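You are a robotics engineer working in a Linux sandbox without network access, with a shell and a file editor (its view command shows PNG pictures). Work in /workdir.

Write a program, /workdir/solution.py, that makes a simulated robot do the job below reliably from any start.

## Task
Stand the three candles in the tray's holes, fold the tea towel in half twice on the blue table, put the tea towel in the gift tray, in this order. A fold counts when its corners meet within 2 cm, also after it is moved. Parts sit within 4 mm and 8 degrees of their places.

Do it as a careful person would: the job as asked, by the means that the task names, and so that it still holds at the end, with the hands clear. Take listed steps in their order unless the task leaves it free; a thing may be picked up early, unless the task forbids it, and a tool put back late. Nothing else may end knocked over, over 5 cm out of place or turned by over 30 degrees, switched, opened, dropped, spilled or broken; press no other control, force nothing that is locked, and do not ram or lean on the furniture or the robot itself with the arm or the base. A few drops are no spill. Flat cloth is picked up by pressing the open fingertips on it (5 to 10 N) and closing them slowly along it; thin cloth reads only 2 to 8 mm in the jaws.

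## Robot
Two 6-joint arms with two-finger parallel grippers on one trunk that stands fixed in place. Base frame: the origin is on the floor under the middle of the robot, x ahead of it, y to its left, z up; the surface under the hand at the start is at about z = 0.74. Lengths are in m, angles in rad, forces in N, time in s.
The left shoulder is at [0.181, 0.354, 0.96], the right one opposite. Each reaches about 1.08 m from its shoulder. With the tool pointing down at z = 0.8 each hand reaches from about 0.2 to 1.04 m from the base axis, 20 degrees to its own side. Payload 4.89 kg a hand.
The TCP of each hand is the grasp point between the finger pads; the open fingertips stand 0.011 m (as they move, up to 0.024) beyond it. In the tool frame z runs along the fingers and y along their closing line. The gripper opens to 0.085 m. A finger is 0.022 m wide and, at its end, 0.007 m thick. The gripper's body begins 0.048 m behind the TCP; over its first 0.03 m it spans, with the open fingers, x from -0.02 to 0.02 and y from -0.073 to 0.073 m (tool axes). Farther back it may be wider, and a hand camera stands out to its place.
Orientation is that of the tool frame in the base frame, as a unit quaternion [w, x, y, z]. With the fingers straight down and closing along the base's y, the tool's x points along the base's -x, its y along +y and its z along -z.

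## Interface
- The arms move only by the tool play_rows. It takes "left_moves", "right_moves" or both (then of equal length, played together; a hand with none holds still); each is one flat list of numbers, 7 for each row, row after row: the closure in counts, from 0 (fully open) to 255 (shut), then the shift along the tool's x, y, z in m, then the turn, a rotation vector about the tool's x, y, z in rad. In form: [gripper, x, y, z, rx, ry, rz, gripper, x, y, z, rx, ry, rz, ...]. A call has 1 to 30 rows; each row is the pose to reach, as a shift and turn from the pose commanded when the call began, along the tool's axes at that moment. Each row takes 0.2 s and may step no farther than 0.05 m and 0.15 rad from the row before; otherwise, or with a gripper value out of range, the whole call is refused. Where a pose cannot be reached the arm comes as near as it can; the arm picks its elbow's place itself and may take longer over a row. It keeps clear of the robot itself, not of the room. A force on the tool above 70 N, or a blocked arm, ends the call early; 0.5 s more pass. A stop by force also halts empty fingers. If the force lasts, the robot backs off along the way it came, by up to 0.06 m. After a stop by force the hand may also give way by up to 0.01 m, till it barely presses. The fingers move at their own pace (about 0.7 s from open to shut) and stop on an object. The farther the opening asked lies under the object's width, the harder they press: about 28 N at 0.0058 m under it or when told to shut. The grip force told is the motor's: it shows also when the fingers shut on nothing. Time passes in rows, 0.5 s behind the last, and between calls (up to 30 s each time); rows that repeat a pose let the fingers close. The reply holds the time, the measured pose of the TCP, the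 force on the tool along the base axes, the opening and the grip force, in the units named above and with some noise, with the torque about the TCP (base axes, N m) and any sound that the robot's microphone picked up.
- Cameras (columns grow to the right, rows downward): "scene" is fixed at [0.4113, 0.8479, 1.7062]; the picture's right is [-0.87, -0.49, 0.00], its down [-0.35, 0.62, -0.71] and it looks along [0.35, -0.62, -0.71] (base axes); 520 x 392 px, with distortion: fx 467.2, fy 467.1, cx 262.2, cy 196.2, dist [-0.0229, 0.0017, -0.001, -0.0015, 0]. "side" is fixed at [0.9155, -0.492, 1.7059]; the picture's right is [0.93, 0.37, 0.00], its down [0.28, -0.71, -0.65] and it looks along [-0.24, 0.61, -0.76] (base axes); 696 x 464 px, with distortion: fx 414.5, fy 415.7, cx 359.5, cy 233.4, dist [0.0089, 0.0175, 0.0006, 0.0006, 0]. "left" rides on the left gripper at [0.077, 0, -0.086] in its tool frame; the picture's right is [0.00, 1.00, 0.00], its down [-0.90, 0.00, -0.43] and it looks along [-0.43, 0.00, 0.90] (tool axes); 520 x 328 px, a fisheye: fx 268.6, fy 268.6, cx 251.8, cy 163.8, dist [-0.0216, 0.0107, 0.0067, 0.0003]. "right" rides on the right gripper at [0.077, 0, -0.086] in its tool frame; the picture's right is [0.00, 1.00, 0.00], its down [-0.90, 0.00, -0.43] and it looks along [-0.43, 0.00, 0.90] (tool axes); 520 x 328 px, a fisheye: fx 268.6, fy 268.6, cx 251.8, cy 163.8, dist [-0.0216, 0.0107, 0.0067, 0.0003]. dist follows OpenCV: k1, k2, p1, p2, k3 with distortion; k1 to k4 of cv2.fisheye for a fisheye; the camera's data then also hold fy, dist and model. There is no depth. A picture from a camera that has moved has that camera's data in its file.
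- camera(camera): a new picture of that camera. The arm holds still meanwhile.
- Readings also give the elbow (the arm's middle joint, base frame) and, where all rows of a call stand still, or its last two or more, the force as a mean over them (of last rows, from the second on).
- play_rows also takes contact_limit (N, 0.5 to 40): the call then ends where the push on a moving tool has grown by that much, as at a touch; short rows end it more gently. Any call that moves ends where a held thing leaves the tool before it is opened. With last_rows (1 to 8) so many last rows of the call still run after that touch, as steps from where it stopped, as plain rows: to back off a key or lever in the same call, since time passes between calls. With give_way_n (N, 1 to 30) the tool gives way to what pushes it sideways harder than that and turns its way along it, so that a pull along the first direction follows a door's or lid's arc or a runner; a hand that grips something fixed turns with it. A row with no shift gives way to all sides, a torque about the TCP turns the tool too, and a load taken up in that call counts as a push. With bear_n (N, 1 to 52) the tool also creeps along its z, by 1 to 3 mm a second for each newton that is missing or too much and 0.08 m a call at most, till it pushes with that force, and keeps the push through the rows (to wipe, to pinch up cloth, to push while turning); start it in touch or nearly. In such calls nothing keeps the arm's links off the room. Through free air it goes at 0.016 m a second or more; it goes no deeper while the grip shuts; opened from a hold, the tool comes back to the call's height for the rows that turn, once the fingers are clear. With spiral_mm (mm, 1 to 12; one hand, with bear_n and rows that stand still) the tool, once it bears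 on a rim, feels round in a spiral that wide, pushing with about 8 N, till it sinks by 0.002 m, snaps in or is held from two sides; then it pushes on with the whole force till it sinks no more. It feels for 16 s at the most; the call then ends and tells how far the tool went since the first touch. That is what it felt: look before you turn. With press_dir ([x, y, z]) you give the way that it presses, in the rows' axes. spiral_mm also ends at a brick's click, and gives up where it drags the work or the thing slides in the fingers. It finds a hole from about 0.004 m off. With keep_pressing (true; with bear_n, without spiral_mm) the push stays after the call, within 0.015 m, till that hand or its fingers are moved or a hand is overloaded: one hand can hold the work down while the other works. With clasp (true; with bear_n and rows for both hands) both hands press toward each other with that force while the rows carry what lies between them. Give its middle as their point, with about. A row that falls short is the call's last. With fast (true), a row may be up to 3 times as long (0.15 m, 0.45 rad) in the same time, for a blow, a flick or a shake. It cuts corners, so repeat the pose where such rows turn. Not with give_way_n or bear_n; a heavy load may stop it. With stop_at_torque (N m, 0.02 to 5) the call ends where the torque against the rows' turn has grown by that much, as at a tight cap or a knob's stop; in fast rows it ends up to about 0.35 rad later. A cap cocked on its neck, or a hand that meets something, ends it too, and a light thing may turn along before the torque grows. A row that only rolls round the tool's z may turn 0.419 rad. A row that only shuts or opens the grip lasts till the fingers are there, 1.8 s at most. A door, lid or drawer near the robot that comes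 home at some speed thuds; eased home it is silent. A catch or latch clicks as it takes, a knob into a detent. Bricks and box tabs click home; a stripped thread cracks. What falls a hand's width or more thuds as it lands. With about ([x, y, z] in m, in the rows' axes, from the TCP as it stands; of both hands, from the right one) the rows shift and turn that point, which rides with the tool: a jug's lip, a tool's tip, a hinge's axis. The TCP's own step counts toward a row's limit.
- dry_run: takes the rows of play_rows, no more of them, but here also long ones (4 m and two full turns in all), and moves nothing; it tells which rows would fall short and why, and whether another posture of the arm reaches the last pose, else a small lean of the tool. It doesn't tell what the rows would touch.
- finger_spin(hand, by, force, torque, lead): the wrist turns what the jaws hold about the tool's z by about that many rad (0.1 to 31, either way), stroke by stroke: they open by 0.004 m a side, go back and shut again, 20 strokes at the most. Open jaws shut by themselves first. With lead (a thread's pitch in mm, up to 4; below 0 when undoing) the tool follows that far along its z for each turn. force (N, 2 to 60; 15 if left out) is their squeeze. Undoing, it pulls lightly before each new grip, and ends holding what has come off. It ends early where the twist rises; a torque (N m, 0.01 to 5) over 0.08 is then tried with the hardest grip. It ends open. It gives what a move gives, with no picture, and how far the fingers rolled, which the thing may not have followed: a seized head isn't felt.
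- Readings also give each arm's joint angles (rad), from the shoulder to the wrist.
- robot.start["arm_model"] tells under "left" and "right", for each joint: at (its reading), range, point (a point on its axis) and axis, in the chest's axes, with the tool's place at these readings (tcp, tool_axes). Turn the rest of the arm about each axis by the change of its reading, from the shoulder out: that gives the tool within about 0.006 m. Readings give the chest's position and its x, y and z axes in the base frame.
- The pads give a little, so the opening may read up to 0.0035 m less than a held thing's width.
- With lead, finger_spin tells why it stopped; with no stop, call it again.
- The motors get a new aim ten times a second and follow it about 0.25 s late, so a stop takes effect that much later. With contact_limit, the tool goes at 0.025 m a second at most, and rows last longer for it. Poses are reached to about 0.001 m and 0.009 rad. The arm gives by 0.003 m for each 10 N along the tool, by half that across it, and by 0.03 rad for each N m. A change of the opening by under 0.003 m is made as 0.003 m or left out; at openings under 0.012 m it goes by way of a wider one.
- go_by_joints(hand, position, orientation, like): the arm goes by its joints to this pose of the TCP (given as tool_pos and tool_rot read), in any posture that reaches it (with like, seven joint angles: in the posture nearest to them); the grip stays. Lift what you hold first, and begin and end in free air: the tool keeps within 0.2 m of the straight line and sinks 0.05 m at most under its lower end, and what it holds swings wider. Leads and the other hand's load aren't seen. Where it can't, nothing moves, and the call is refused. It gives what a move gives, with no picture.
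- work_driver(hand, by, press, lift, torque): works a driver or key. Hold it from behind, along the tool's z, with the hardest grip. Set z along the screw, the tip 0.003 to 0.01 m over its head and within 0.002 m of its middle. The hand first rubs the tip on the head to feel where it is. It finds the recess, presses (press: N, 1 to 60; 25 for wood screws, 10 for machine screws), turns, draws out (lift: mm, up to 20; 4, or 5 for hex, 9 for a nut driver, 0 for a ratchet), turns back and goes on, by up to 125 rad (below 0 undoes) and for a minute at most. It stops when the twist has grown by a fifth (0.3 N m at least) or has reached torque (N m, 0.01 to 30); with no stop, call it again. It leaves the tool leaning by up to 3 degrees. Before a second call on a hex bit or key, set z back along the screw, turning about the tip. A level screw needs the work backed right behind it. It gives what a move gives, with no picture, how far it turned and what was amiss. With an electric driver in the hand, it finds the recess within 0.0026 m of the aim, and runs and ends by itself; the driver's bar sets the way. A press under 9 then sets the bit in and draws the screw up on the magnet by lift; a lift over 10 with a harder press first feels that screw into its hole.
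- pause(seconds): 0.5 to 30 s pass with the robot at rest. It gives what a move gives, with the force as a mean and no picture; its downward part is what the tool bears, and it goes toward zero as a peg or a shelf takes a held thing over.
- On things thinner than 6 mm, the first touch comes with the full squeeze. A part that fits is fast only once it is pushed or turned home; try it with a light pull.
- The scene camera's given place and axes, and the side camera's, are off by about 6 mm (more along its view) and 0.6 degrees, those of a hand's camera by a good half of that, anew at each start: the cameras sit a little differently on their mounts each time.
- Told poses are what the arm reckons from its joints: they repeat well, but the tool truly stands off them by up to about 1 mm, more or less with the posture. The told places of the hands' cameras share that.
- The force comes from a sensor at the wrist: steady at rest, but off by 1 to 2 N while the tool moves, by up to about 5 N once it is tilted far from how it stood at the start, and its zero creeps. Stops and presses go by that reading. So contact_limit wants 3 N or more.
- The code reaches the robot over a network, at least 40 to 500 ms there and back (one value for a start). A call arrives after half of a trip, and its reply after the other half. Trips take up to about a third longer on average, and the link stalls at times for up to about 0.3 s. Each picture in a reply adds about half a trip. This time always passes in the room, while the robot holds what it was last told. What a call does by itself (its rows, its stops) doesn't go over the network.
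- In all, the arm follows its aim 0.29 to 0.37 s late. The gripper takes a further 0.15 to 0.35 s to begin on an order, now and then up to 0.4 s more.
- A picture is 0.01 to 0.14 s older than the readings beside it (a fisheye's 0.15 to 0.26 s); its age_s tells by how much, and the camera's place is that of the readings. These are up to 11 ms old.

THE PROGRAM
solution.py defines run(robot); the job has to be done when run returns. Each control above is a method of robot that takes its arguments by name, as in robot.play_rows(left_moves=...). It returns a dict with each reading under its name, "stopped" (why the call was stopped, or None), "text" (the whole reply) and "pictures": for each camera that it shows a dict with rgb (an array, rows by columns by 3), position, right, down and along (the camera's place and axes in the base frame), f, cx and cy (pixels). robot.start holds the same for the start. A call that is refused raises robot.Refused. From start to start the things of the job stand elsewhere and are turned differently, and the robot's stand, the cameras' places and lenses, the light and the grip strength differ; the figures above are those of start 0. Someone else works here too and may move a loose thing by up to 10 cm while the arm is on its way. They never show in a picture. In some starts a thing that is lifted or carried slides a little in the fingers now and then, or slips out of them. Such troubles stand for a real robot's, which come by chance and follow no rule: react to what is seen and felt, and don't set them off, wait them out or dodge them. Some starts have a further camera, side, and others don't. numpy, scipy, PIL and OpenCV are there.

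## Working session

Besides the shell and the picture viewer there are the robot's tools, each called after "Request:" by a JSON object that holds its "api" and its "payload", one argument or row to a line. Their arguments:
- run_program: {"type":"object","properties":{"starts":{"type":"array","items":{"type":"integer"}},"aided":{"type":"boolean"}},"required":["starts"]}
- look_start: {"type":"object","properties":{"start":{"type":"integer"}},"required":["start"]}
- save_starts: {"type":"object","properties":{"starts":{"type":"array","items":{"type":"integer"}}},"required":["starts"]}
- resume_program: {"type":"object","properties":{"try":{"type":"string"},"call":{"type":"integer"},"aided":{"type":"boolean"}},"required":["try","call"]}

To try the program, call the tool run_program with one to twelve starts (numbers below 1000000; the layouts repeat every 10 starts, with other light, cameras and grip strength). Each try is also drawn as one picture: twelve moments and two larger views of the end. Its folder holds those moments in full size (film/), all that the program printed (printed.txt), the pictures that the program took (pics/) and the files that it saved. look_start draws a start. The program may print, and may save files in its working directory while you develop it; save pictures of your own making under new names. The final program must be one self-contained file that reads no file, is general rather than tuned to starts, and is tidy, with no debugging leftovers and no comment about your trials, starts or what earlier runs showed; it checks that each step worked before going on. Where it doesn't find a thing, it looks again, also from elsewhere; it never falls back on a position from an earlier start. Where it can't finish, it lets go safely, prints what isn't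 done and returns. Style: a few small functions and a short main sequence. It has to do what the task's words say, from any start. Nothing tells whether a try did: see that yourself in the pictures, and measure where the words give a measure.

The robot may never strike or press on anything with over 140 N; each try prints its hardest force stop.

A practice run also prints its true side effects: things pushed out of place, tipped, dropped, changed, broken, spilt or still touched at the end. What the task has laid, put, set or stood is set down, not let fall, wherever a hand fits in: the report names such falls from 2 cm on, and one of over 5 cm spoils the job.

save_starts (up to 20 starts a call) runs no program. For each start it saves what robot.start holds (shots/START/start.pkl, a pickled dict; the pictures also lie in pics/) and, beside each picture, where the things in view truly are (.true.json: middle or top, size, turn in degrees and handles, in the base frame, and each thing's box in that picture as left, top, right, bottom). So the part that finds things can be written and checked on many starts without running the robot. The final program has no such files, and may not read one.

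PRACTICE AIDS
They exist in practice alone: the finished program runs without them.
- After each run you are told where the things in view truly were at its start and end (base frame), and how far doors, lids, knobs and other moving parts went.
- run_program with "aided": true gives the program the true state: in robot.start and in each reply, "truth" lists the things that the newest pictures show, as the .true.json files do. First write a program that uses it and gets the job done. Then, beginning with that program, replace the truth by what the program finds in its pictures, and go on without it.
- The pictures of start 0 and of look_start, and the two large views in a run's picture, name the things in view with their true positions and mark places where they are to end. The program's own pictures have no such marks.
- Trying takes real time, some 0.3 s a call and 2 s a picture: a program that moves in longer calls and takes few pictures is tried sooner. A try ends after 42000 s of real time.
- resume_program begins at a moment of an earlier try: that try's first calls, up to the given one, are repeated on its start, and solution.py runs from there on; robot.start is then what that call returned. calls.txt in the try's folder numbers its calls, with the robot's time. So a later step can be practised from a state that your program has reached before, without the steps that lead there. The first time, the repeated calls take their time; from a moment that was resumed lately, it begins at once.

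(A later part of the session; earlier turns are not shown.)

```bash
cd /workdir && cat src/towelsee.py src/towel.py
```

```text
TOWEL_LENGTH, TOWEL_WIDTH = 0.494, 0.354
STRIPES, STRIPE_GAPS = np.array([0.021, 0.038]), np.array([0.01, 0.0295, 0.049])  # from the short edges


class Corner:
    """A corner of the towel, with the directions in which its long and its short edge leave it."""

    def __init__(self, place, long, short, likeness, flat=True):
        self.place, self.long, self.short, self.likeness, self.flat = place, long, short, likeness, flat
        self.inward = unit(long + short)


def blunt_corner(place, inward, likeness):
    return Corner(place, unit(inward + across(inward)), unit(inward - across(inward)), likeness, flat=False)


def far_pairs(handles):
    """Pairs of handles that lie far apart, the likeliest to be corners first."""
    def length(pair):
        return np.linalg.norm(pair[0].place - pair[1].place)

    pairs = [pair for pair in itertools.combinations(handles, 2) if length(pair) > 0.38]
    return sorted(pairs, key=lambda pair: -pair[0].likeness - pair[1].likeness - 3 * min(length(pair), 0.52))


def colour_map(view, points):
    """How much warmer, redder and yellower than the bare table these points look."""
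    colours = np.array([view.sample(view.excess(*pair), points) for pair in ("rb", "rg", "gb")])
    bare = colours[0] < -0.08
    return colours - (np.median(colours[:, bare], axis=1)[:, None, None] if bare.any() else 0)


class Cloth:
    """The towel as it shows from above, put together from the nearest of the views at each place."""

    STEP = 0.002

    def __init__(self, scene, views):
        self.table, self.views, self.grid = scene.table, views, table_grid(scene.table, self.STEP, 0.012)
        floor = on_tray_floor(scene.tray, self.grid)
        points = np.dstack([self.grid, np.where(floor, TRAY_FLOOR, TABLE_Z) + 0.003])
        nearness = np.array([view.sample(view.clear, points) / np.sum((points - view.position) ** 2, axis=-1)
                             for view in views])
        best = nearness.argmax(axis=0)
        self.rgb = np.choose(best[..., None], [view.sample(view.rgb, points) for view in views])  # dev
        warmth, red, yellow = np.choose(best, [colour_map(view, points) for view in views])
        covered = (nearness.max(axis=0) > 0.5) & (np.maximum(warmth / 0.225, red / 0.2) > 0.55)
        wooden = np.abs(yellow - 0.28) < 0.12
        covered &= ~in_tray(scene.tray, self.grid, 0.025) | (floor & ~wooden)
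        covered[covered] = scene.fixtures.query(self.grid[covered], distance_upper_bound=0.02)[0] > 0.01
        inside = ndimage.binary_fill_holes(largest(opened(covered, 1)))
        warmth, red = (image - np.median(image[inside | ~inside.any()]) for image in (warmth, red))
        self.mask, self.red = np.float32(inside), np.float32(np.clip(red / 0.14, 0, 1))
        self.printed = self.mask * ((warmth > 0.12) | (red > 0.09))
        self.points, self.rim = self.grid[inside], self.grid[inside & ~ndimage.binary_erosion(inside)]
        self.share = len(self.points) * self.STEP ** 2 / (TOWEL_LENGTH * TOWEL_WIDTH)
        self.corners = self.find_corners() if len(self.points) else []

    def at(self, image, xy):
        """The values of one of this map's images at these places."""
        u, v = np.moveaxis(self.table.uv(xy) - self.table.uv(self.grid[0, 0]), -1, 0) / self.STEP
        return ndimage.map_coordinates(image, [v, u], order=1)

    def extent(self, start, direction):
        """How far the cloth goes on from start in this direction."""
        lines = Frame(start, direction).grid((-0.015, 0.016), (0.0005, 0.5), 0.001)
        return 0.001 * np.median(self.at(self.mask, lines).sum(axis=0))

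    def corner_likeness(self, places, long, short):
        """From 0 to 1: how well the outline and the stripes fit corners that lie flat."""
        def mean(image, a, b):
            a, b = (np.ravel(values)[:, None, None] for values in np.meshgrid(a, b))
            return self.at(image, places + a * long + b * short).mean(axis=0)

        along = np.linspace(0.005, 0.055, 6)
        edges = [mean(self.mask, *inner) - mean(self.mask, *outer)
                 for inner, outer in (((0.004, along), (-0.004, along)), ((along, 0.004), (along, -0.004)))]
        striped = np.max([mean(self.red, STRIPES + off, along) - mean(self.red, STRIPE_GAPS + off, along)
                          for off in (-0.002, 0, 0.002)], axis=0)
        return (edges[0] + edges[1] + 2 * striped) / 4

    def find_corners(self):
        """The corners that lie flat and free, clearest first."""
        tips = self.rim[self.at(cv2.blur(self.mask, (15, 15)), self.rim) < 0.42]
        inward = heading((self.at(self.mask, tips[:, None] + circle(0.025)) @ circle(1)).T)
        found = []
        for turn, side in itertools.product(np.radians(np.arange(-15, 16, 5)), (np.pi / 4, -np.pi / 4)):
            long, short = towards(inward + turn - side).T, towards(inward + turn + side).T
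            places = tips - 0.001 * (long + short)
            found += [Corner(*fit) for fit in zip(places, long, short, self.corner_likeness(places, long, short)) if fit[3] > 0.7]
        corners = []
        for corner in sorted(found, key=lambda corner: -corner.likeness):
            if all(np.linalg.norm(corner.place - other.place) > 0.03 for other in corners):
                corners.append(corner)
        return corners

    def handles(self):
        """The corners; then the places where the outline juts out: the sharper and more striped, the likelier."""
        kernel = np.float32(disc(0.04 / self.STEP))
        cover = self.at(cv2.filter2D(self.mask, -1, kernel / kernel.sum()), self.rim)
        stripes = self.grid[self.mask * cv2.morphologyEx(self.red, cv2.MORPH_TOPHAT, disc(3)) > 0.4]
        handles = list(self.corners)
        for share, place in sorted(zip(cover, self.rim), key=lambda entry: entry[0]):
            if share < 0.44 and all(np.linalg.norm(place - handle.place) > 0.045 for handle in handles):
                inward = unit(self.points[np.linalg.norm(self.points - place, axis=1) < 0.05].mean(axis=0) - place + 1e-9)
                striped = min(np.sum(np.linalg.norm(stripes - place, axis=1) < 0.05) / 40, 1)
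                handles.append(blunt_corner(place, inward, 0.35 * min((0.5 - share) / 0.25, 1) + 0.25 * striped))
        return handles

    def overlaid(self, corner):
        """Higher where another layer lies across this corner's edges: its print shows in the long edge's
        plain margin, and it hides the stripes."""
        def cost(slant):
            def mean(image, insets, length):
                a, b = (values[..., None] for values in np.meshgrid(np.arange(0.05, length, 0.004), insets))
                return self.at(image, corner.place + a * corner.long + (b + slant * a) * corner.short).mean()

            outline = mean(self.mask, 0.004, 0.11) - mean(self.mask, -0.004, 0.11)
            return mean(self.printed, [0.004, 0.008, 0.012], 0.36) + 0.1 * (1 - outline)

        a, b = (values[..., None] for values in np.meshgrid(np.arange(0.005, 0.07, 0.002), np.arange(0.05, 0.3, 0.004)))
        striped = self.at(self.red, corner.place + a * corner.long + b * corner.short).max(axis=1) > 0.5
        return min(map(cost, np.arange(-0.14, 0.15, 0.02))) - 0.15 * striped.mean()

    def long_edges(self):
        """Pairs of handles at the ends of a long edge: from a flat corner, those that lie most freely first;
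        then, if the towel lies nearly open, any that lie along its outline's long side."""
        handles, pairs = self.handles(), []
        for corner in self.corners:
            end = corner.place + (TOWEL_LENGTH - 0.025) * corner.long
            other = min(handles, key=lambda handle: np.linalg.norm(handle.place - end))
            if np.linalg.norm(other.place - end) < 0.11:
                pairs.append((corner, other))
        pairs.sort(key=lambda pair: self.overlaid(pair[0]) - 0.1 * pair[1].likeness)
        lengthwise = bounding_box(self.points)[1]
        return pairs + [(a, b) for a, b in far_pairs(handles) if self.share > 0.68 and abs(unit(a.place - b.place) @ lengthwise) > 0.97]

    def straight_edges(self):
        """Frames at the middles of the long edges that lie straight from a corner to what looks like one, v into the cloth."""
        def likeness(place, long):
            fits = np.array([[*(place + shift), *towards(heading(long) + turn)]
                             for shift in circle(0.004, 8) for turn in (-0.15, 0, 0.15)])
            longs, side = fits[:, 2:], np.sign(across(long) @ corner.short)
            return self.corner_likeness(fits[:, :2], longs, side * longs[:, ::-1] * [-1, 1]).max()

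        edges = []
        for corner, other in itertools.product(self.corners, self.handles()):
            span = other.place - corner.place
            if (-0.025 < np.linalg.norm(span) - TOWEL_LENGTH < 0.015 and corner.long @ unit(span) > 0.98
                    and likeness(other.place, -span) > 0.45):
                edges.append(Frame(corner.place + span / 2, across(span) * np.sign(across(span) @ corner.short)))
        return edges


FINGER = 0.0245  # the shut fingertips beyond the grasp point
CLOTH_Z = TABLE_Z + 0.001
DIAGONAL = np.hypot(TOWEL_LENGTH, TOWEL_WIDTH)
RUN_UP = 0.1  # how much farther than its length the cloth is drawn while it is laid
CORNER_INSET, PINCH_OPENING = 0.04, 0.06

# How deep the fingertips press, to what opening they close along the cloth, and how far they rise before they shut.
# The lighter ways take only the top layer, or nothing.
PINCHES = [(0, 0.035, 0.009), (0.001, 0.02, 0.009), (0.0015, 0, 0)]


def tip_pose(xy, height, yaw, tilt=0.0, roll=0.0):
    """The pose that has the lowest edge of the shut fingertips this high above the cloth on the table."""
    pose = pose_at((*xy, CLOTH_Z + height + 0.011 * abs(np.sin(tilt)) + 0.008 * abs(np.sin(roll))), yaw, tilt, roll)
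    pose[:3] -= FINGER * axes(pose)[:, 2]
    return pose


def fingertips(pose):
    return (pose[:3] + FINGER * axes(pose)[:, 2])[:2]


def finger_retreat(opening):
    """How much shorter the fingers are at this opening than when shut."""
    return 1.6 * opening ** 2


def reach_tip(hand, xy, height, yaw, tilt=None, roll=None, least=0.0):
    """The pose with the fingertips at this point. What isn't given of tilt and roll is as small as the reach allows."""
    free = np.array([tilt is None, roll is None])
    helpful = unit(free * towards(bearing(hand, xy) - yaw + 1e-9)) * np.sign(distance_to(hand, xy) - 0.5)
    poses = (tip_pose(xy, height, yaw, *np.where(free, lean * helpful, (tilt or 0, roll or 0)))
             for lean in least + np.arange(0, 0.6 + min(7 * height, 0.7), 0.05))
    return within_reach(hand, max(poses, key=lambda pose: min(spare_reach(hand, pose), 0.01)))


def reach_margin(hand, xy, height=0.0):
    """Roughly how much farther out or in the fingertips could go at this height above the table."""
    distance = distance_to(hand, xy)
    return np.minimum(np.interp(height, [0, 0.1, 0.35, 0.62], [1.04, 1.09, 1.09, 1.0]) - distance, distance - 0.3)


def free_margin(scene, xy):
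    """How far these points are from the tray's side of the table and from the things at the back."""
    beside = scene.tray.uv(xy)[..., 0] * np.sign(scene.tray.uv(scene.table.origin)[0]) - 0.158
    return np.minimum(beside, scene.fixtures.query(xy, distance_upper_bound=0.08)[0] - 0.03)


def edge_margin(scene, xy):
    u, v = np.moveaxis(scene.table.uv(xy), -1, 0)
    return np.minimum(scene.table.length / 2 - np.abs(u), np.minimum(v, scene.table.depth - v)) - 0.012


class Lane(Frame):
    """Where hanging cloth is laid down: it will cover v from -length to 0. holds: the u of each hand."""

    def __init__(self, origin, deep, length, holds, over_edge, score=0.0):
        super().__init__(origin, deep)
        self.length, self.holds, self.over_edge, self.score = length, holds, over_edge, score

    def way(self, rest, sweep):
        """Place (v) and height of the fingertips. The lower edge is swept back by the table's edge or by its top."""
        start, length = -self.length - RUN_UP, self.length
        touch = (start, sweep) if self.over_edge else (0.03 - length, length - 0.035)
        return [(start, length + 0.025), touch, (-0.06, 0.03), (0, rest)]


def find_lane(scene, length, width, holds, then=(), yaw=None, ahead=None, over_edge=0.3):
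    """The best lane for cloth of this size. then: (hand, u, v) that is to be well within reach afterwards;
    yaw: the line along which it needs no turning of the cloth; ahead: the direction that it is to have, roughly;
    over_edge: the merit of drawing the cloth up over the table's near edge."""
    middles, turns = table_grid(scene.table, 0.02).reshape(-1, 2), scene.table.yaw + np.radians(np.arange(0, 360, 7.5))
    middles = middles[free_margin(scene, middles) > 0]
    origin, deep = np.repeat(middles, len(turns), axis=0), np.tile(towards(turns).T, (len(middles), 1))
    left, sides, start = deep[:, ::-1] * [-1, 1], np.linspace(-width / 2, width / 2, 4), -length - RUN_UP
    laid = np.array([origin + u * left + v * deep for u in sides for v in np.linspace(-length, 0.02, 5)])
    hung = np.array([origin + u * left + start * deep for u in sides])
    room = np.min([*free_margin(scene, laid), *edge_margin(scene, laid), *(free_margin(scene, hung) + 0.03)], axis=0)
    beyond = scene.table.uv(hung)[..., 1].max(axis=0) < -0.045
    merit = 2 * np.minimum(room, 0.03) + np.where(beyond, over_edge, -0.3 * (edge_margin(scene, hung).min(axis=0) < 0))
    merit -= 0 if yaw is None else 0.03 * np.abs(left @ towards(yaw))
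    merit -= 0 if ahead is None else np.maximum(0.6 - deep @ ahead, 0)
    scores = []
    for sign in (1, -1):
        ends = [{hand: origin + sign * u * left + v * deep for hand, u in holds.items()} for v in (start, 0)]
        reach = np.min([reach_margin(hand, places[hand], height) for places, height in zip(ends, (length, 0)) for hand in holds]
                       + [reach_margin(hand, origin + sign * u * left + v * deep) - 0.08 for hand, u, v in then], axis=0)
        apart = np.min([arm_gap(places) for places in ends], axis=0) - 0.2 if len(holds) == 2 else 1
        scores.append(merit + np.minimum(reach, 0.1) + 0.5 * np.minimum(apart, 0.1)
                      + 20 * np.minimum(np.minimum(room, reach), np.minimum(apart, 0)))
        scene.dev = getattr(scene, "dev", [])[-1:] + [(room, reach, apart + 0 * room)]  # dev
    mirrored, best = np.unravel_index(np.argmax(scores), np.shape(scores))
    lane = Lane(origin[best], deep[best], length, {hand: -u if mirrored else u for hand, u in holds.items()}, beyond[best], np.max(scores))
    lane.info = f"{np.round(scene.table.uv(origin[best]), 2)} {np.degrees(wrap(heading(deep[best]) - scene.table.yaw)):.0f} room {room[best]:.3f} reach {scene.dev[mirrored][1][best]:.3f} apart {scene.dev[mirrored][2][best]:.2f} edge {lane.over_edge}"  # dev
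    return lane


def hover(arms, poses, opening):
    go(arms, {hand: raised(pose, pose[2] + 0.025) for hand, pose in poses.items()}, opening)


def touch_down(arms, poses):
    """Sets the fingertips down on the cloth under these poses."""
    for hand, pose in poses.items():
        arms.move({hand: [raised(pose, pose[2] - 0.016)]}, contact_limit=4)


def pinch(arms, poses):
    """Presses the open fingertips on the cloth under these poses and shuts them along it; harder while they come up empty."""
    hover(arms, poses, PINCH_OPENING)
    for number, (depth, narrow, rise) in enumerate(PINCHES):
        if number:
            arms.grip(dict.fromkeys(poses, PINCH_OPENING))
        touch_down(arms, poses)
        low = {hand: raised(arms.aim[hand], arms.aim[hand][2] - depth) for hand in poses}
        arms.play({hand: [(pose, opening) for opening in np.linspace(PINCH_OPENING, narrow, 3)]
                   + [(raised(pose, pose[2] + rise), opening) for opening in (narrow, 0)] for hand, pose in low.items()})
        arms.log(f"pinch try {number}", *poses)  # dev
        poses = {hand: pose for hand, pose in poses.items() if arms.width(hand) < 0.0018}
        if not poses:
            break


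def lift(arms, places, height, yaws):
    """Raises the held cloth till it hangs, and takes each hand over its place."""
    ways = {}
    for hand, there in places.items():
        start = arms.aim[hand]
        here = fingertips(start)
        ways[hand] = [within_reach(hand, raised(start, start[2] + 0.03))] + [
            reach_tip(hand, here + share * (there - here), rise * height, start[3] + share * (yaws[hand] - start[3]))
            for share, rise in ((0.1, 0.5), (0.4, 1), (0.7, 1), (1, 1))]
    arms.move(ways, cloth=True)
    arms.log("lifted", *places)  # dev


def hand_gap(arms):
    return fingertips(arms.pose("left")) - fingertips(arms.pose("right"))


def stretch(arms, most):
    """Moves the hands apart till the cloth between them is taut. Returns their distance then, or None."""
    shift = np.r_[unit(hand_gap(arms)) * (most - np.linalg.norm(hand_gap(arms))) / 2, 0, 0, 0, 0]
    ends = {hand: [within_reach(hand, arms.aim[hand] + SIDE[hand] * shift)] for hand in HANDS}
    taut = arms.move(ends, cloth=True, contact_limit=3)
    arms.log(f"taut {np.linalg.norm(hand_gap(arms)):.3f} {bool(taut)}", *HANDS)  # dev
    return np.linalg.norm(hand_gap(arms)) if taut else None


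def lay(arms, lane, way, yaws, upper=None, lead=0.0):
    """Lays the hanging cloth down, drawing it along so that its lower edge trails. The upper hand keeps higher by the share lead."""
    arms.move({hand: [reach_tip(hand, lane.at(u, v), height * (1 + lead * (hand == upper)), yaws[hand]) for v, height in way]
               for hand, u in lane.holds.items()}, 0.2, cloth=True)
    arms.log("laid", *lane.holds)  # dev


def release(arms, strokes, opening=0.04):
    """Opens the fingers and draws each hand off by its stroke, which lays the pinched fold flat."""
    arms.grip(dict.fromkeys(strokes, opening))
    arms.move({hand: [within_reach(hand, arms.aim[hand] + np.r_[stroke, rise, 0, 0, 0]) for rise in (0.002, 0.06)]
               for hand, stroke in strokes.items()}, speed=0.12)


def see_towel(arms, scene, attempt=0):
    """The cloth as both hands see it from above the free part of the table."""
    middle = scene.table.at(0.15, 0.2)
    return Cloth(scene, survey(arms, middle, (scene.table.yaw + heading(middle)) / 2, attempt, 0.56))


def grip_point(corner):
    return corner.place + CORNER_INSET * corner.inward


def pinchable(scene, hand, corner):
    xy = grip_point(corner)
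    return (reach_margin(hand, xy) > -0.03 and edge_margin(scene, xy) > 0.015 and scene.fixtures.query(xy)[0] > 0.01
            and (on_tray_floor(scene.tray, xy, 0.06) or not in_tray(scene.tray, xy, 0.04)))


def corner_grip(hand, corner):
    """The pose that pinches this corner along its middle line, the cloth on the side of the other hand."""
    xy = grip_point(corner)
    turn = np.clip(wrap(heading(corner.inward) + SIDE[hand] * np.pi / 2 - bearing(hand, xy)), -2.6, 2.6)
    for share in (1, 0.75, 0.5, 0.25, 0):
        askew = wrap(turn, np.pi) * (1 - share)
        pose = reach_tip(hand, xy, 0, bearing(hand, xy) + np.clip(turn - askew, -2.6, 2.6), roll=0)
        if np.linalg.norm(fingertips(pose) - xy) < 0.001:
            return pose
    return reach_tip(hand, xy, 0, bearing(hand, xy), roll=0)


def crease_grip(hand, xy, crease):
    """The pose that pinches up a fold along this direction."""
    return reach_tip(hand, xy, 0, near_bearing(hand, xy, heading(crease), np.pi), roll=0)


def turned(yaw, crease):
    """The yaw nearest to this one that has the held fold along the direction crease."""
    return yaw + wrap(heading(crease) - yaw, np.pi)


def hem_grips(corners):
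    """By hand, poses that pinch the flat corners across their long edge: that takes no pleat along with them."""
    places = {hand: corner.place + 0.016 * corner.long + 0.042 * corner.short for hand, corner in corners.items() if corner.flat}
    poses = {hand: crease_grip(hand, xy, corners[hand].long) for hand, xy in places.items()}
    return {hand: pose for hand, pose in poses.items() if np.linalg.norm(fingertips(pose) - places[hand]) < 0.003}


def share_out(scene, pairs):
    """The first of these pairs of handles that the two hands can pinch together, by hands; or None."""
    for pair in pairs:
        for grips in (dict(zip(HANDS, pair)), dict(zip(HANDS, pair[::-1]))):
            if (all(pinchable(scene, hand, corner) for hand, corner in grips.items())
                    and arm_gap({hand: grip_point(corner) for hand, corner in grips.items()}) > 0.2):
                return grips
    return None


def single_grip(scene, cloth, shunned):
    """The likeliest corner that a hand can pinch, or else the place on the cloth that is nearest to one; by hand.
    shunned: tells the handles that come last."""
    def merit(handle):
        return handle.likeness - shunned(handle)

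    def inner(place):
        likeness = max((merit(handle) - 6 * np.linalg.norm(handle.place - place) for handle in handles), default=0) - 0.3
        return blunt_corner(place, unit(cloth.points.mean(axis=0) - place + 1e-9), likeness)

    handles = cloth.handles()
    choices = [(hand, handle) for handle in handles + list(map(inner, cloth.points[::40])) for hand in HANDS if pinchable(scene, hand, handle)]
    handy = max(HANDS, key=lambda hand: trail_lane(scene, hand).score)
    return dict(sorted(choices, key=lambda choice: merit(choice[1]) + 0.5 * (choice[0] == handy))[-1:])


def trail_lane(scene, hand):
    return find_lane(scene, DIAGONAL - 0.04, 0.16, {hand: 0}, [(OTHER[hand], 0, -0.55)],
                     ahead=np.array([0, SIDE[hand]]), over_edge=-0.3)


def trail(arms, scene, hand):
    """Lays the cloth that hangs from one hand out in a line. Returns where its held end is."""
    lane = trail_lane(scene, hand)
    arms.log(f"trail {hand} {lane.info}")  # dev
    yaws = {hand: near_bearing(hand, lane.origin, lane.yaw - SIDE[hand] * np.pi / 2)}
    lift(arms, {hand: lane.at(0, -lane.length - RUN_UP)}, lane.length + 0.025, yaws)
    lay(arms, lane, lane.way(0.002, lane.length / 2), yaws)
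    release(arms, {hand: 0.035 * lane.deep})
    return [lane.origin]


def spread_lane(scene, length, gap):
    """The lane for cloth that hangs this far down from two points this far apart."""
    holds = {hand: SIDE[hand] * (gap - 0.008) / 2 for hand in HANDS}
    return find_lane(scene, length, max(gap + 0.03, 0.5, 0.9 - gap), holds,
                     [(hand, SIDE[hand] * min(gap, 0.45) / 2, -length) for hand in HANDS])


def spread(arms, scene, length, hems, upper=None):
    """Stretches the cloth between the hands and lays it down. Returns where its held ends are.
    hems: the hands that hold a fold along the edge; the others hold one across it.
    upper: the hand that is kept higher, so that what is tucked in at the other one drops open."""
    def yaws():
        ahead = heading(-across(lane.left * np.sign(lane.holds["left"])))
        return {hand: turned(arms.aim[hand][3], lane.left) if hand in hems else ahead for hand in HANDS}

    lane, slack, drop = spread_lane(scene, length, 0.44), np.linalg.norm(hand_gap(arms)) - 0.015, 0
    lift(arms, {hand: lane.at(np.sign(u) * slack / 2, -0.22) for hand, u in lane.holds.items()}, 0.38, yaws())
    if gap := stretch(arms, DIAGONAL - 0.03):
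        drop = np.clip(0.9 * (0.48 - gap), 0, min(0.1, gap / 4)) if upper else 0
        lane = spread_lane(scene, length, np.sqrt(gap ** 2 - (1.2 * drop) ** 2))
    arms.log(f"spread {lane.info} drop {drop:.3f}")  # dev
    lay(arms, lane, [(0.05 - length, length + 0.07), *lane.way(0.002, length / 2)], yaws(), upper, drop / length)
    release(arms, {hand: 0.035 * unit(lane.deep + np.sign(u) * lane.left) for hand, u in lane.holds.items()})
    return [lane.at(u, 0) for u in lane.holds.values()]


def open_out(arms, scene, cloth, history):
    """One step towards a flat towel: by a long edge, else by the ends of a trail, else by one corner.
    history: for each step before, where the points were laid that it held; returns those of this step."""
    def held_last(corner):
        return any(np.linalg.norm(corner.place - place) < 0.1 for place in history[-1])

    if cloth.share < 0.05:
        raise Amiss
    stalled = all(len(held) == 2 for held in history[-8 if cloth.share > 0.7 else -5:])
    edges = [pair for pair in cloth.long_edges() if cloth.share > 0.45 and not stalled and not all(map(held_last, pair))]
    by_edge = share_out(scene, edges)
    by_ends = len(history[-1]) == 1 and share_out(scene, far_pairs(cloth.handles()))
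    grips = by_edge or by_ends or single_grip(scene, cloth, held_last)
    if not grips:
        raise Amiss
    hems = hem_grips(by_edge or {})
    arms.log(f"chosen {'E' if by_edge else ''}" + " ".join(f"{h[0].upper() if h in hems else h[0]}{np.linalg.norm(arms.true[:, :2] - k.place, axis=1).argmin()}:{k.likeness:.2f}/{1000 * np.linalg.norm(arms.true[:, :2] - k.place, axis=1).min():.0f}" for h, k in grips.items()))  # dev
    pinch(arms, {hand: hems[hand] if hand in hems else corner_grip(hand, corner) for hand, corner in grips.items()})
    if by_edge:
        return spread(arms, scene, 0.325, hems, max(grips, key=lambda hand: grips[hand].likeness))
    return spread(arms, scene, 0.3, hems) if by_ends else trail(arms, scene, *grips)
```

```bash
cd /workdir && cat src/scene.py src/candles.py
```

```text
CANDLE_RADIUS, CANDLE_HEIGHT = 0.022, 0.071
TRAY_FLOOR, INSERT_TOP, TRAY_RIM = TABLE_Z + 0.005, TABLE_Z + 0.025, TABLE_Z + 0.04
HOLE_RADIUS, HOLE_PITCH = 0.023, 0.074


class Frame:
    """Plane coordinates: v runs along `deep`, and u to the left of it."""

    def __init__(self, origin, deep):
        self.origin, self.deep, self.left = np.array(origin, float), unit(deep), across(unit(deep))
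        self.yaw = heading(deep)

    def at(self, u, v):
        return self.origin + np.multiply.outer(u, self.left) + np.multiply.outer(v, self.deep)

    def uv(self, xy):
        return (np.asarray(xy)[..., :2] - self.origin) @ np.array([self.left, self.deep]).T

    def grid(self, u_range, v_range, step):
        return self.at(*np.meshgrid(np.arange(*u_range, step), np.arange(*v_range, step)))


def disc(radius):
    """A round kernel with this radius in pixels."""
    size = 2 * int(round(radius)) + 1
    return cv2.getStructuringElement(cv2.MORPH_ELLIPSE, (size, size))


def opened(mask, radius):
    return cv2.morphologyEx(mask.astype(np.uint8), cv2.MORPH_OPEN, disc(radius)) > 0


def closed(mask, radius):
    return cv2.morphologyEx(mask.astype(np.uint8), cv2.MORPH_CLOSE, disc(radius)) > 0


def largest(mask):
    labels, count = ndimage.label(mask)
    return labels == 1 + np.bincount(labels.ravel(), minlength=2)[1:].argmax()


def bounding_box(points):
    """Middle, direction of the long side, length and width of the smallest rectangle round these points."""
    corners = cv2.boxPoints(cv2.minAreaRect(np.float32(points))).astype(float)
    short, long = sorted((corners[1] - corners[0], corners[2] - corners[1]), key=np.linalg.norm)
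    return corners.mean(axis=0), unit(long + 1e-9), np.linalg.norm(long), np.linalg.norm(short)


def table_points(views):
    """The places in the table's plane that show the blue top."""
    grid = Frame((0, 0), (1, 0)).grid((-1.6, 1.6), (-0.6, 1.6), 0.005)
    blue = np.max([view.sample(view.blue(), at_height(grid, TABLE_Z)) for view in views], axis=0)
    return grid[largest(opened(blue > 0.5, 3))]


def find_table(views):
    """A frame at the middle of the table's near edge, or None."""
    points = table_points(views)
    if len(points) < 8000:
        return None
    middle, lengthwise, length, depth = bounding_box(points)
    deep = across(lengthwise) * np.sign(across(lengthwise) @ middle)
    table = Frame(middle - deep * depth / 2, deep)
    table.length, table.depth = length, depth
    return table


def table_grid(table, step, margin=0.0):
    return table.grid((-table.length / 2 + margin, table.length / 2 - margin), (margin, table.depth - margin), step)


def find_tray(view, table):
    """A frame at the middle hole of the insert, with the open part of the tray towards -v; or None."""
    grid = table_grid(table, 0.002)
    pink = opened(view.sample(view.pink(), at_height(grid, INSERT_TOP)) > 0.6, 2)
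    insert = largest(closed(pink, 8)) & pink
    if insert.sum() < 1200:
        return None
    middle, row, length, width = bounding_box(grid[insert])
    if not (0.2 < length < 0.26 and 0.055 < width < 0.13):
        return None
    sides = [Frame(middle, sign * across(row)) for sign in (1, -1)]
    wood = view.excess("g", "b")
    return max(sides, key=lambda tray: view.sample(wood, at_height(tray.grid((-0.08, 0.08), (-0.12, -0.07), 0.01),
                                                                   TRAY_FLOOR)).mean())


def in_tray(tray, xy, margin=0.0):
    u, v = np.moveaxis(tray.uv(xy), -1, 0)
    return (np.abs(u) < 0.118 + margin) & (v < 0.046 + margin) & (v > -0.334 - margin)


def on_tray_floor(tray, xy, margin=0.0):
    u, v = np.moveaxis(tray.uv(xy), -1, 0)
    return (np.abs(u) < 0.11 - margin) & (v < -0.046 - margin) & (v > margin - 0.328)


def tray_in_place(view, tray):
    """Whether the insert's front edge shows where it was, from end to end."""
    def pinkness(v, outside):
        return view.sample(view.pink(), at_height(tray.at(np.linspace(-0.102, 0.102, 30), v), INSERT_TOP), outside)

    view.dev = np.sort(pinkness(-0.031, 1))[1], np.sort(pinkness(-0.06, 0))[-2]  # dev
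    return np.sum(pinkness(-0.031, 1) < 0.4) < 2 and np.sum(pinkness(-0.06, 0) > 0.6) < 2


def lid_surround(view):
    """An image that is low on the candles' gold lids and high on the table."""
    return -np.clip(view.excess("r", "b"), -0.15, 0.15) / 0.3


def is_lid(view, middle, z):
    """Whether an even gold disc shows here."""
    lid = at_height(middle + np.vstack([circle(0.006), circle(0.012), circle(0.017)]), z)
    red, yellow = (view.sample(view.excess(*pair), lid) for pair in ("rg", "gb"))
    return np.mean((np.abs(red - 0.07) < 0.095) & (yellow > 0) & (yellow < 0.42)) > 0.85 and np.mean(yellow > 0.07) > 0.3


def find_candles(view, table, tray):
    """The candles that stand on the table, clearest first."""
    step, top = 0.002, TABLE_Z + CANDLE_HEIGHT
    grid = table.grid((-table.length / 2, table.length / 2), (-0.02, table.depth - 0.12), step)
    surround, blue = lid_surround(view), view.blue()
    radii = np.hypot(*np.mgrid[-14:15, -14:15]) * step
    inner, outer = (np.abs(radii - CANDLE_RADIUS - d) < 0.0015 for d in (-0.003, 0.003))
    rim = cv2.filter2D(view.sample(surround, at_height(grid, top)), -1, outer / outer.sum() - inner / inner.sum())
    peaks = (rim == ndimage.maximum_filter(rim, 31)) & (rim > 0.3) & ~in_tray(tray, grid, 0.01)
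    candles = []
    for spot in grid[peaks][np.argsort(-rim[peaks])]:
        middle, _ = fit_disc(view, surround, spot, CANDLE_RADIUS - 0.001, top, 0.004)
        beside = view.sample(blue, at_height(middle + circle(0.031), top)) > 0.5
        if is_lid(view, middle, top) and (beside & np.roll(beside, len(beside) // 2)).mean() > 0.06:
            candles.append(middle)
    return candles


def find_fallen(view, table, tray):
    """The likeliest candle that lies on its side: how like one it is, its middle and the way to its foot; or None."""
    grid = table_grid(table, 0.003, 0.012)
    amber, blue = view.amber() * view.clear, view.blue()
    glass = opened(view.sample(amber, at_height(grid, TABLE_Z + 1.6 * CANDLE_RADIUS)) > 0.5, 1)
    pale = np.clip(1 - np.abs(view.excess("r", "b")) / 0.2, 0, 1) * (1 - blue) * view.clear
    labels, count = ndimage.label(glass)
    fits = []
    for index in np.argsort(-np.bincount(labels.ravel())[1:])[:4] + 1:
        spot = grid[labels == index].mean(axis=0)
        z = (TRAY_FLOOR if in_tray(tray, spot) else TABLE_Z) + CANDLE_RADIUS

        def likeness(shifts):
            """shifts: x, y and a hundredth of the foot's direction."""
            foot = towards(100 * shifts[:, 2] + turn).T[:, None]
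            middle = (spot + shifts[:, :2])[:, None] + offset * foot

            def band(image, lengthwise, sideways, lift):
                a, b = (np.ravel(values)[:, None] for values in np.meshgrid(lengthwise, sideways))
                points = at_height(middle + a * foot + b * foot[..., ::-1] * [-1, 1], z + lift)
                return view.sample(image, points).mean(axis=1)

            top, whole = ([-0.012, -0.004, 0.004, 0.012], 0.018), np.linspace(-0.028, 0.028, 6)
            return (band(amber, [0.019, 0.025, 0.031], *top) + band(pale, [-0.008, 0, 0.008], *top)
                    + 0.5 * (band(amber, [-0.021], *top) - band(amber, [-0.032], *top))
                    + band(blue, whole, [-0.026, 0.026], 0) - band(blue, whole, [-0.018, 0.018], 0)
                    + 0.5 * (band(blue, [-0.04, 0.04], *top) - band(blue, [-0.032, 0.032], *top)))

        offset = -0.025
        for turn in np.arange(0, 2 * np.pi, 0.6):
            shift, score = best_shift(likeness, 3, 0.008, 7)
            foot = towards(100 * shift[2] + turn)
            fits.append((score, spot + shift[:2] + offset * foot, foot))
    return max(fits, key=lambda fit: fit[0], default=None)


def held_lid_height(view, pose):
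    """How high the lid of the candle between the fingers is, from where its far rim shows."""
    heights = pose[2] + np.arange(-0.02, 0.03, 0.001)
    rim = pose[:2] + CANDLE_RADIUS * towards(pose[3])
    gold = view.sample(view.excess("g", "b"), np.column_stack([np.tile(rim, (len(heights), 1)), heights]))
    return heights[np.cumsum(np.sign(gold - 0.09)).argmax()]


CANDLE_GRIP = CANDLE_HEIGHT - 0.012  # the grasp point above the candle's foot
CLEAR_Z = TABLE_Z + 0.14  # empty fingers pass over everything at this height
FAR_AWAY = (9, 9)
VIEWPOINTS = [(0, 0), (0.12, 0.08), (-0.12, -0.08), (0.08, -0.1)]  # shifts of a survey: to the left, and outwards


class Scene:
    """What is known of the table and the things on it."""

    def __init__(self, table, tray):
        self.table, self.tray = table, tray
        self.candles, self.seated, self.neighbours, self.clutter = [], [], [], np.zeros((0, 2))
        self.fixtures = None

    def room(self, points, ignoring):
        """How far these points are from the things on the table, but for the one at `ignoring`."""
        others = self.clutter[(np.linalg.norm(self.clutter - ignoring, axis=1) > 0.075)
                              & ~in_tray(self.tray, self.clutter, 0.04)]
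        rims = [candle + circle(CANDLE_RADIUS) for candle in self.neighbours]
        return spatial.KDTree(np.vstack([others, *rims, *self.seated, FAR_AWAY])).query(points)[0]


def reach_pose(hand, xy, z, most=0.95, turn=0.0):
    """The pose at this point with the least tilt that the arm reaches; None if there is none."""
    for lean in np.arange(0, most + 0.01, 0.05):
        pose = pose_at((*xy, z), bearing(hand, xy) + turn, lean)
        if spare_reach(hand, pose) > (0.012 if lean < 0.62 else 0.003):
            return pose
    return None


def nearer_hand(xy):
    return min(HANDS, key=lambda hand: distance_to(hand, xy))


def raised(pose, z):
    return np.array([*pose[:2], z, *pose[3:]])


def route(arms, hand, goal):
    """The way of an empty hand to a pose: up first, and down last."""
    here = arms.aim[hand]
    return [within_reach(hand, raised(pose, CLEAR_Z)) for pose in (here, goal) if pose[2] < CLEAR_Z - 0.01] + [goal]


def least_gap(poses, stages):
    """How near the arms come when the hands go from these poses through these stages."""
    gaps = []
    for stage in stages:
        ends = {**poses, **stage}
        gaps.append(arm_gap({hand: np.linspace(poses[hand], ends[hand], 12) for hand in HANDS}).min())
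        poses = ends
    return min(gaps)


def go(arms, goals, opening=JAW_SPAN):
    """Takes the empty hands to their poses, or to rest; one after the other where they might meet."""
    poses, jaws = {**arms.rest, **goals}, {hand: opening if hand in goals else JAW_SPAN for hand in HANDS}
    turns = [[{hand: poses[hand]} for hand in order] for order in itertools.permutations(HANDS)]
    plans = [[poses], *turns, *([{hand: arms.rest[hand] for hand in last}, first, last] for first, last in turns)]
    for stage in max(plans, key=lambda plan: min(least_gap(arms.aim, plan), 0.25)):
        for _ in range(3):
            arms.move({hand: route(arms, hand, pose) for hand, pose in stage.items()}, jaws=jaws)
            if arms.are_at(stage, 0.025):
                break
        else:
            arms.log("STUCK")  # dev
            raise Amiss


def look_at(arms, targets, distance, yaw=None, slant=0.3, offset=0.3):
    """A view of each hand's target from this near, or from as near as the arm gets."""
    def nearest_pose(hand):
        poses = (view_pose(hand, targets[hand], distance + more, yaw, slant, offset) for more in (0, 0.1, 0.2, 0.4))
        return next((pose for pose in poses if pose is not None), arms.rest[hand])

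    go(arms, {hand: nearest_pose(hand) for hand in targets})
    return [arms.look(hand) for hand in targets]


def survey(arms, middle, yaw, attempt=0, distance=0.6):
    """One view of each half of the table; from other places with each attempt."""
    left, out = VIEWPOINTS[attempt % len(VIEWPOINTS)]
    frame = Frame(middle, towards(yaw))
    targets = {hand: at_height(frame.at(left + 0.27 * SIDE[hand], out), TABLE_Z) for hand in HANDS}
    return look_at(arms, targets, distance, yaw, 0.3, 0.2)


def note_things(scene, views):
    """Updates the standing candles and the covered places of the table from these views."""
    scene.candles = []
    for view in views:
        for candle in find_candles(view, scene.table, scene.tray):
            if (np.linalg.norm(candle - view.position[:2]) < 0.65 and any(reach_pose(hand, candle, CLEAR_Z) is not None for hand in HANDS)
                    and all(np.linalg.norm(candle - known) > 0.035 for known in scene.candles)):
                scene.candles.append(candle)
    grid = table_grid(scene.table, 0.005, 0.015)
    blue = np.max([view.sample(view.blue(), at_height(grid, TABLE_Z)) for view in views], axis=0)
    scene.clutter = grid[opened(blue < 0.4, 2)]


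def find_scene(arms):
    """Finds the table, the tray and the candles; None if they aren't to be seen."""
    start = [View(picture) for picture in arms.robot.start["pictures"].values()]
    middle = np.median(table_points(start), axis=0)
    for attempt in range(len(VIEWPOINTS)):
        views = survey(arms, middle - 0.12 * unit(middle), heading(middle), attempt)
        table = find_table(views)
        trays = [tray for view in views if table and (tray := find_tray(view, table))]
        if trays:
            arms.rest = {hand: rest_pose(hand, bearing(hand, table.at(SIDE[hand] * table.length / 2, 0))) for hand in HANDS}
            scene = Scene(table, trays[-1])
            note_things(scene, views)
            back = scene.clutter[table.uv(scene.clutter)[:, 1] > table.depth - 0.15]
            scene.fixtures = spatial.KDTree(np.vstack([back, FAR_AWAY]))
            pickle.dump(dict(table=vars(scene.table), tray=vars(scene.tray), back=back), open("scene.pkl", "wb"))  # dev
            return scene
    return None


def free_spot(scene, candle, hands, reach, room, edge=0.08):
    """A place for this candle on the table, with room round it and within reach of these hands."""
    grid = table_grid(scene.table, 0.01, edge).reshape(-1, 2)
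    grid = grid[~in_tray(scene.tray, grid, room)]
    far = np.max([distance_to(hand, grid) for hand in hands], axis=0)
    cost = (8 * np.maximum(far - reach, 0) + 10 * (far > reach + 0.115) + 0.5 * np.linalg.norm(grid - candle, axis=1)
            - 25 * np.minimum(scene.room(grid, candle), room))
    return grid[cost.argmin()]


def carry_way(scene, hand, start, end):
    """The way of a candle's foot from start to end: round what lies between or, failing that, over it."""
    ways = []
    for detour in np.arange(-0.24, 0.25, 0.03):
        share = np.linspace(0, 1, int((np.linalg.norm(end - start) + 2 * abs(detour)) / 0.035) + 2)[:, None]
        way = start + share * (end - start) + detour * np.sin(np.pi * share) * across(unit(end - start))
        height = np.where(in_tray(scene.tray, way, 0.065), TRAY_RIM + 0.022, TABLE_Z + 0.022)
        height[1:-1][scene.room(way[1:-1], start) < 0.05] = TABLE_Z + 0.11
        height = np.maximum(height, ndimage.maximum_filter1d(height, 3) - 0.02)
        depth, far = scene.table.uv(way)[:, 1], distance_to(hand, way)
        astray = depth.min() < min(0.06, depth[0], depth[-1]) or far.max() > max(0.88, far[0], far[-1])
        ways.append((np.sum(height - TABLE_Z) + 9 * astray * abs(detour) / 0.03, np.column_stack([way, height])))
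    return min(ways, key=lambda entry: entry[0])[1]


def holds_candle(arms, hand):
    return 0.036 < arms.width(hand) < 0.05


def sight_candle(arms, scene, hand, spot):
    """Looks closely for a standing candle near this spot and returns its exact place, or None."""
    for _ in range(3):
        view, = look_at(arms, {hand: at_height(spot, TABLE_Z + CANDLE_HEIGHT)}, 0.23)
        seen = [candle for candle in find_candles(view, scene.table, scene.tray) if np.linalg.norm(candle - spot) < 0.15]
        nearest, *scene.neighbours = sorted(seen, key=lambda candle: np.linalg.norm(candle - spot)) or [None]
        if nearest is None or np.linalg.norm(nearest - spot) < 0.03:
            return nearest
        spot = nearest
    return None


def grip_turn(scene, hand, spot):
    """How far the hand is to turn from the arm's direction so that its fingers pass the candles nearby."""
    def room(turn):
        fingers = spot + np.outer([-0.04, 0.04], across(towards(bearing(hand, spot) + turn)))
        return spatial.distance.cdist(fingers, [*scene.neighbours, FAR_AWAY]).min()

    turns = [turn for turn in (0, 0.4, -0.4, 0.8, -0.8, 1.2, -1.2) if reach_pose(hand, spot, CLEAR_Z, turn=turn) is not None]
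    return max(turns, key=lambda turn: min(room(turn), 0.044), default=0)


def grasp_candle(arms, hand, pose, opening=0.068):
    go(arms, {hand: raised(pose, pose[2] + 0.04)}, opening)
    if not arms.move({hand: [pose]}, contact_limit=5):
        arms.grip({hand: 0.03})
    arms.log(f"grasp {pose}", hand)  # dev
    return holds_candle(arms, hand)


def carry_candle(arms, scene, hand, start, end, floor):
    """Takes the candle at start and brings it over end. Returns whether the hand still holds it."""
    turn = grip_turn(scene, hand, start)
    poses = [reach_pose(hand, xy, z, turn=by) for xy, by in ((start, turn), (end, 0)) for z in (TABLE_Z + CANDLE_GRIP, CLEAR_Z)]
    if any(pose is None for pose in poses):
        return False
    tilt = max(pose[4] for pose in poses)
    feet = [(*start, TABLE_Z), *carry_way(scene, hand, start, end), (*end, floor + 0.035)]
    turns = np.interp(range(len(feet)), [2, len(feet) - 0.99], [turn, 0])
    way = [pose_at((x, y, z + CANDLE_GRIP), bearing(hand, (x, y)) + by, tilt) for (x, y, z), by in zip(feet, turns)]
    if grasp_candle(arms, hand, way[0]):
        arms.move({hand: way[1:]})
    arms.log(f"carried to {end} top {max(f[2] for f in feet):.3f}", hand)  # dev
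    return holds_candle(arms, hand)


def let_go(arms, hand):
    arms.grip({hand: max(0.056, arms.jaws[hand])})
    arms.move({hand: [raised(arms.aim[hand], max(CLEAR_Z, arms.aim[hand][2]))]})


def lower(arms, hand, z, force=6):
    """Lowers the hand towards this height till what it holds touches."""
    arms.move({hand: [raised(arms.aim[hand], z - 0.004)]}, contact_limit=force)
    arms.log("lowered " + arms.text()[:40], hand)  # dev


def seat_candle(arms, hand):
    """Lowers the held candle into the hole under it, feeling for the hole if it meets the rim. Returns whether it is in."""
    def seated():
        return (arms.pose(hand)[2] < TRAY_FLOOR + CANDLE_GRIP + 0.005
                or held_lid_height(arms.look(hand), arms.pose(hand)) < TRAY_FLOOR + CANDLE_HEIGHT + 0.006)

    for force in (6, 12):
        lower(arms, hand, TRAY_FLOOR + CANDLE_GRIP, force)
        if seated():
            return True
    down = axes(arms.aim[hand]).T @ [0, 0, -1]
    arms.play({hand: [(arms.aim[hand], arms.jaws[hand])] * 2}, bear_n=8, spiral_mm=5, press_dir=list(map(float, down)))
    arms.log("spiral " + arms.text(), hand)  # dev
    return seated()


def put_back(arms, hand, spot):
    """Stands the held candle on the table again."""
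    back = pose_at((*spot, TABLE_Z + CANDLE_GRIP + 0.035), bearing(hand, spot), arms.aim[hand][4])
    arms.move({hand: [within_reach(hand, raised(pose, CLEAR_Z + 0.04)) for pose in (arms.aim[hand], back)] + [back]})
    arms.log("PUT BACK")  # dev
    lower(arms, hand, TABLE_Z + CANDLE_GRIP)


def sight_holes(arms, scene):
    """Looks closely at the insert; returns the places of its empty holes, or None if it isn't seen."""
    for distance in (0.26, 0.26, 0.45, 0.26):
        view, = look_at(arms, {"right": at_height(scene.tray.origin, INSERT_TOP)}, distance, scene.tray.yaw, 0.2, 0.25)
        expected, tray = scene.tray.origin, find_tray(view, scene.table)
        scene.tray = tray or scene.tray
        if tray and distance < 0.3 and np.linalg.norm(tray.origin - expected) < 0.04:
            shade = np.log(view.rgb[..., 0] + 10)
            fits = [fit_disc(view, shade, tray.at(k * HOLE_PITCH, 0.003), HOLE_RADIUS, INSERT_TOP) for k in (-1, 0, 1)]
            scene.seated = [tray.at(k * HOLE_PITCH, 0) for k, (_, clarity) in zip((-1, 0, 1), fits) if clarity <= 0.35]
            arms.log(f"holes {fits}")  # dev
            return [hole for hole, clarity in fits if clarity > 0.35]
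    return None


def relay_candle(arms, scene, spot):
    """The left hand brings a candle to where the right one reaches it; returns that place, or None."""
    spot = sight_candle(arms, scene, "left", spot)
    if spot is None:
        return None
    relay = free_spot(scene, spot, HANDS, 0.9, 0.07)
    scene.clutter = scene.clutter[np.linalg.norm(scene.clutter - spot, axis=1) > 0.05]
    held = carry_candle(arms, scene, "left", spot, relay, TABLE_Z)
    if held:
        lower(arms, "left", TABLE_Z + CANDLE_GRIP)
    let_go(arms, "left")
    return relay if held else None


def fetch_candle(arms, scene, spot, hole):
    """Stands the candle near this spot in the hole. Returns whether all went as meant."""
    if reach_pose("right", spot, CLEAR_Z, most=0.5) is None:
        spot = relay_candle(arms, scene, spot)
    if spot is None or (spot := sight_candle(arms, scene, "right", spot)) is None:
        return False
    held = carry_candle(arms, scene, "right", spot, hole, INSERT_TOP)
    scene.clutter = scene.clutter[np.linalg.norm(scene.clutter - spot, axis=1) > 0.05]
    seated = held and tray_in_place(arms.look("right"), scene.tray) and seat_candle(arms, "right")
    if not seated and holds_candle(arms, "right"):
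        put_back(arms, "right", spot)
    let_go(arms, "right")
    return seated


def lying_grip(middle, foot, floor):
    """The grip across a lying candle that leans most towards its foot: that lean, the hand and the pose."""
    place = (*(middle - 0.015 * foot), floor + CANDLE_RADIUS + 0.01)
    for sign in (1, -1):
        for lean in np.arange(0.5, -0.61, -0.05):
            for hand in reversed(HANDS):
                pose = pose_at(place, near_bearing(hand, place, heading(sign * foot)), sign * lean)
                if min(spare_reach(hand, pose), spare_reach(hand, raised(pose, CLEAR_Z))) > 0.012:
                    return min(lean, sign), hand, pose
    return None


def stand_up_candle(arms, scene, views):
    """Stands a fallen candle up again or, if no hand can lean enough for that, lays it where one can."""
    hints = [hint for view in views if (hint := find_fallen(view, scene.table, scene.tray))]
    if not hints:
        return
    middle = max(hints, key=lambda hint: hint[0])[1]
    floor = TRAY_FLOOR if in_tray(scene.tray, middle) else TABLE_Z
    view, = look_at(arms, {nearer_hand(middle): at_height(middle, floor)}, 0.3, slant=0.05, offset=0.2)
    fallen = find_fallen(view, scene.table, scene.tray)
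    arms.log(f"fallen {fallen} {fallen and lying_grip(*fallen[1:], floor)}")  # dev
    if not fallen or fallen[0] < 2.2 or not (grip := lying_grip(*fallen[1:], floor)):
        return
    lean, hand, start = grip
    spot = free_spot(scene, middle, [hand], 0.78, 0.15, edge=0.18)
    yaw = bearing(hand, spot) + np.copysign(np.pi / 2, start[3] - bearing(hand, start))
    end = (pose_at((*spot, TABLE_Z + 0.052), yaw, lean - np.pi / 2) if lean > 0.19
           else pose_at((*spot, TABLE_Z + 0.032), yaw, start[4]))
    if grasp_candle(arms, hand, start, 0.058):
        arms.move({hand: [raised(start, CLEAR_Z), raised(end, CLEAR_Z + 0.02), raised(end, end[2] + 0.025)]})
        lower(arms, hand, end[2] - 0.01)
    let_go(arms, hand)


def place_candle(arms, scene, holes, attempt):
    """One try at filling the first of these holes; it looks for the candles first if none are known."""
    if not scene.candles or not holes:
        views = survey(arms, scene.table.at(0.03, 0.22), scene.table.yaw, attempt)
        note_things(scene, views)
        arms.log(f"candles {scene.candles}")  # dev
        if not scene.candles or not holes:
            stand_up_candle(arms, scene, views)
            return
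    scene.candles.sort(key=lambda candle: -distance_to("right", candle))
    if not fetch_candle(arms, scene, scene.candles.pop(), holes[0]):
        scene.candles = []


def place_candles(arms, scene):
    """Returns whether all three holes have their candles."""
    for attempt in range(16):
        with contextlib.suppress(Amiss):
            holes = sight_holes(arms, scene)
            if holes == []:
                return True
            place_candle(arms, scene, holes, attempt)
    return False
```

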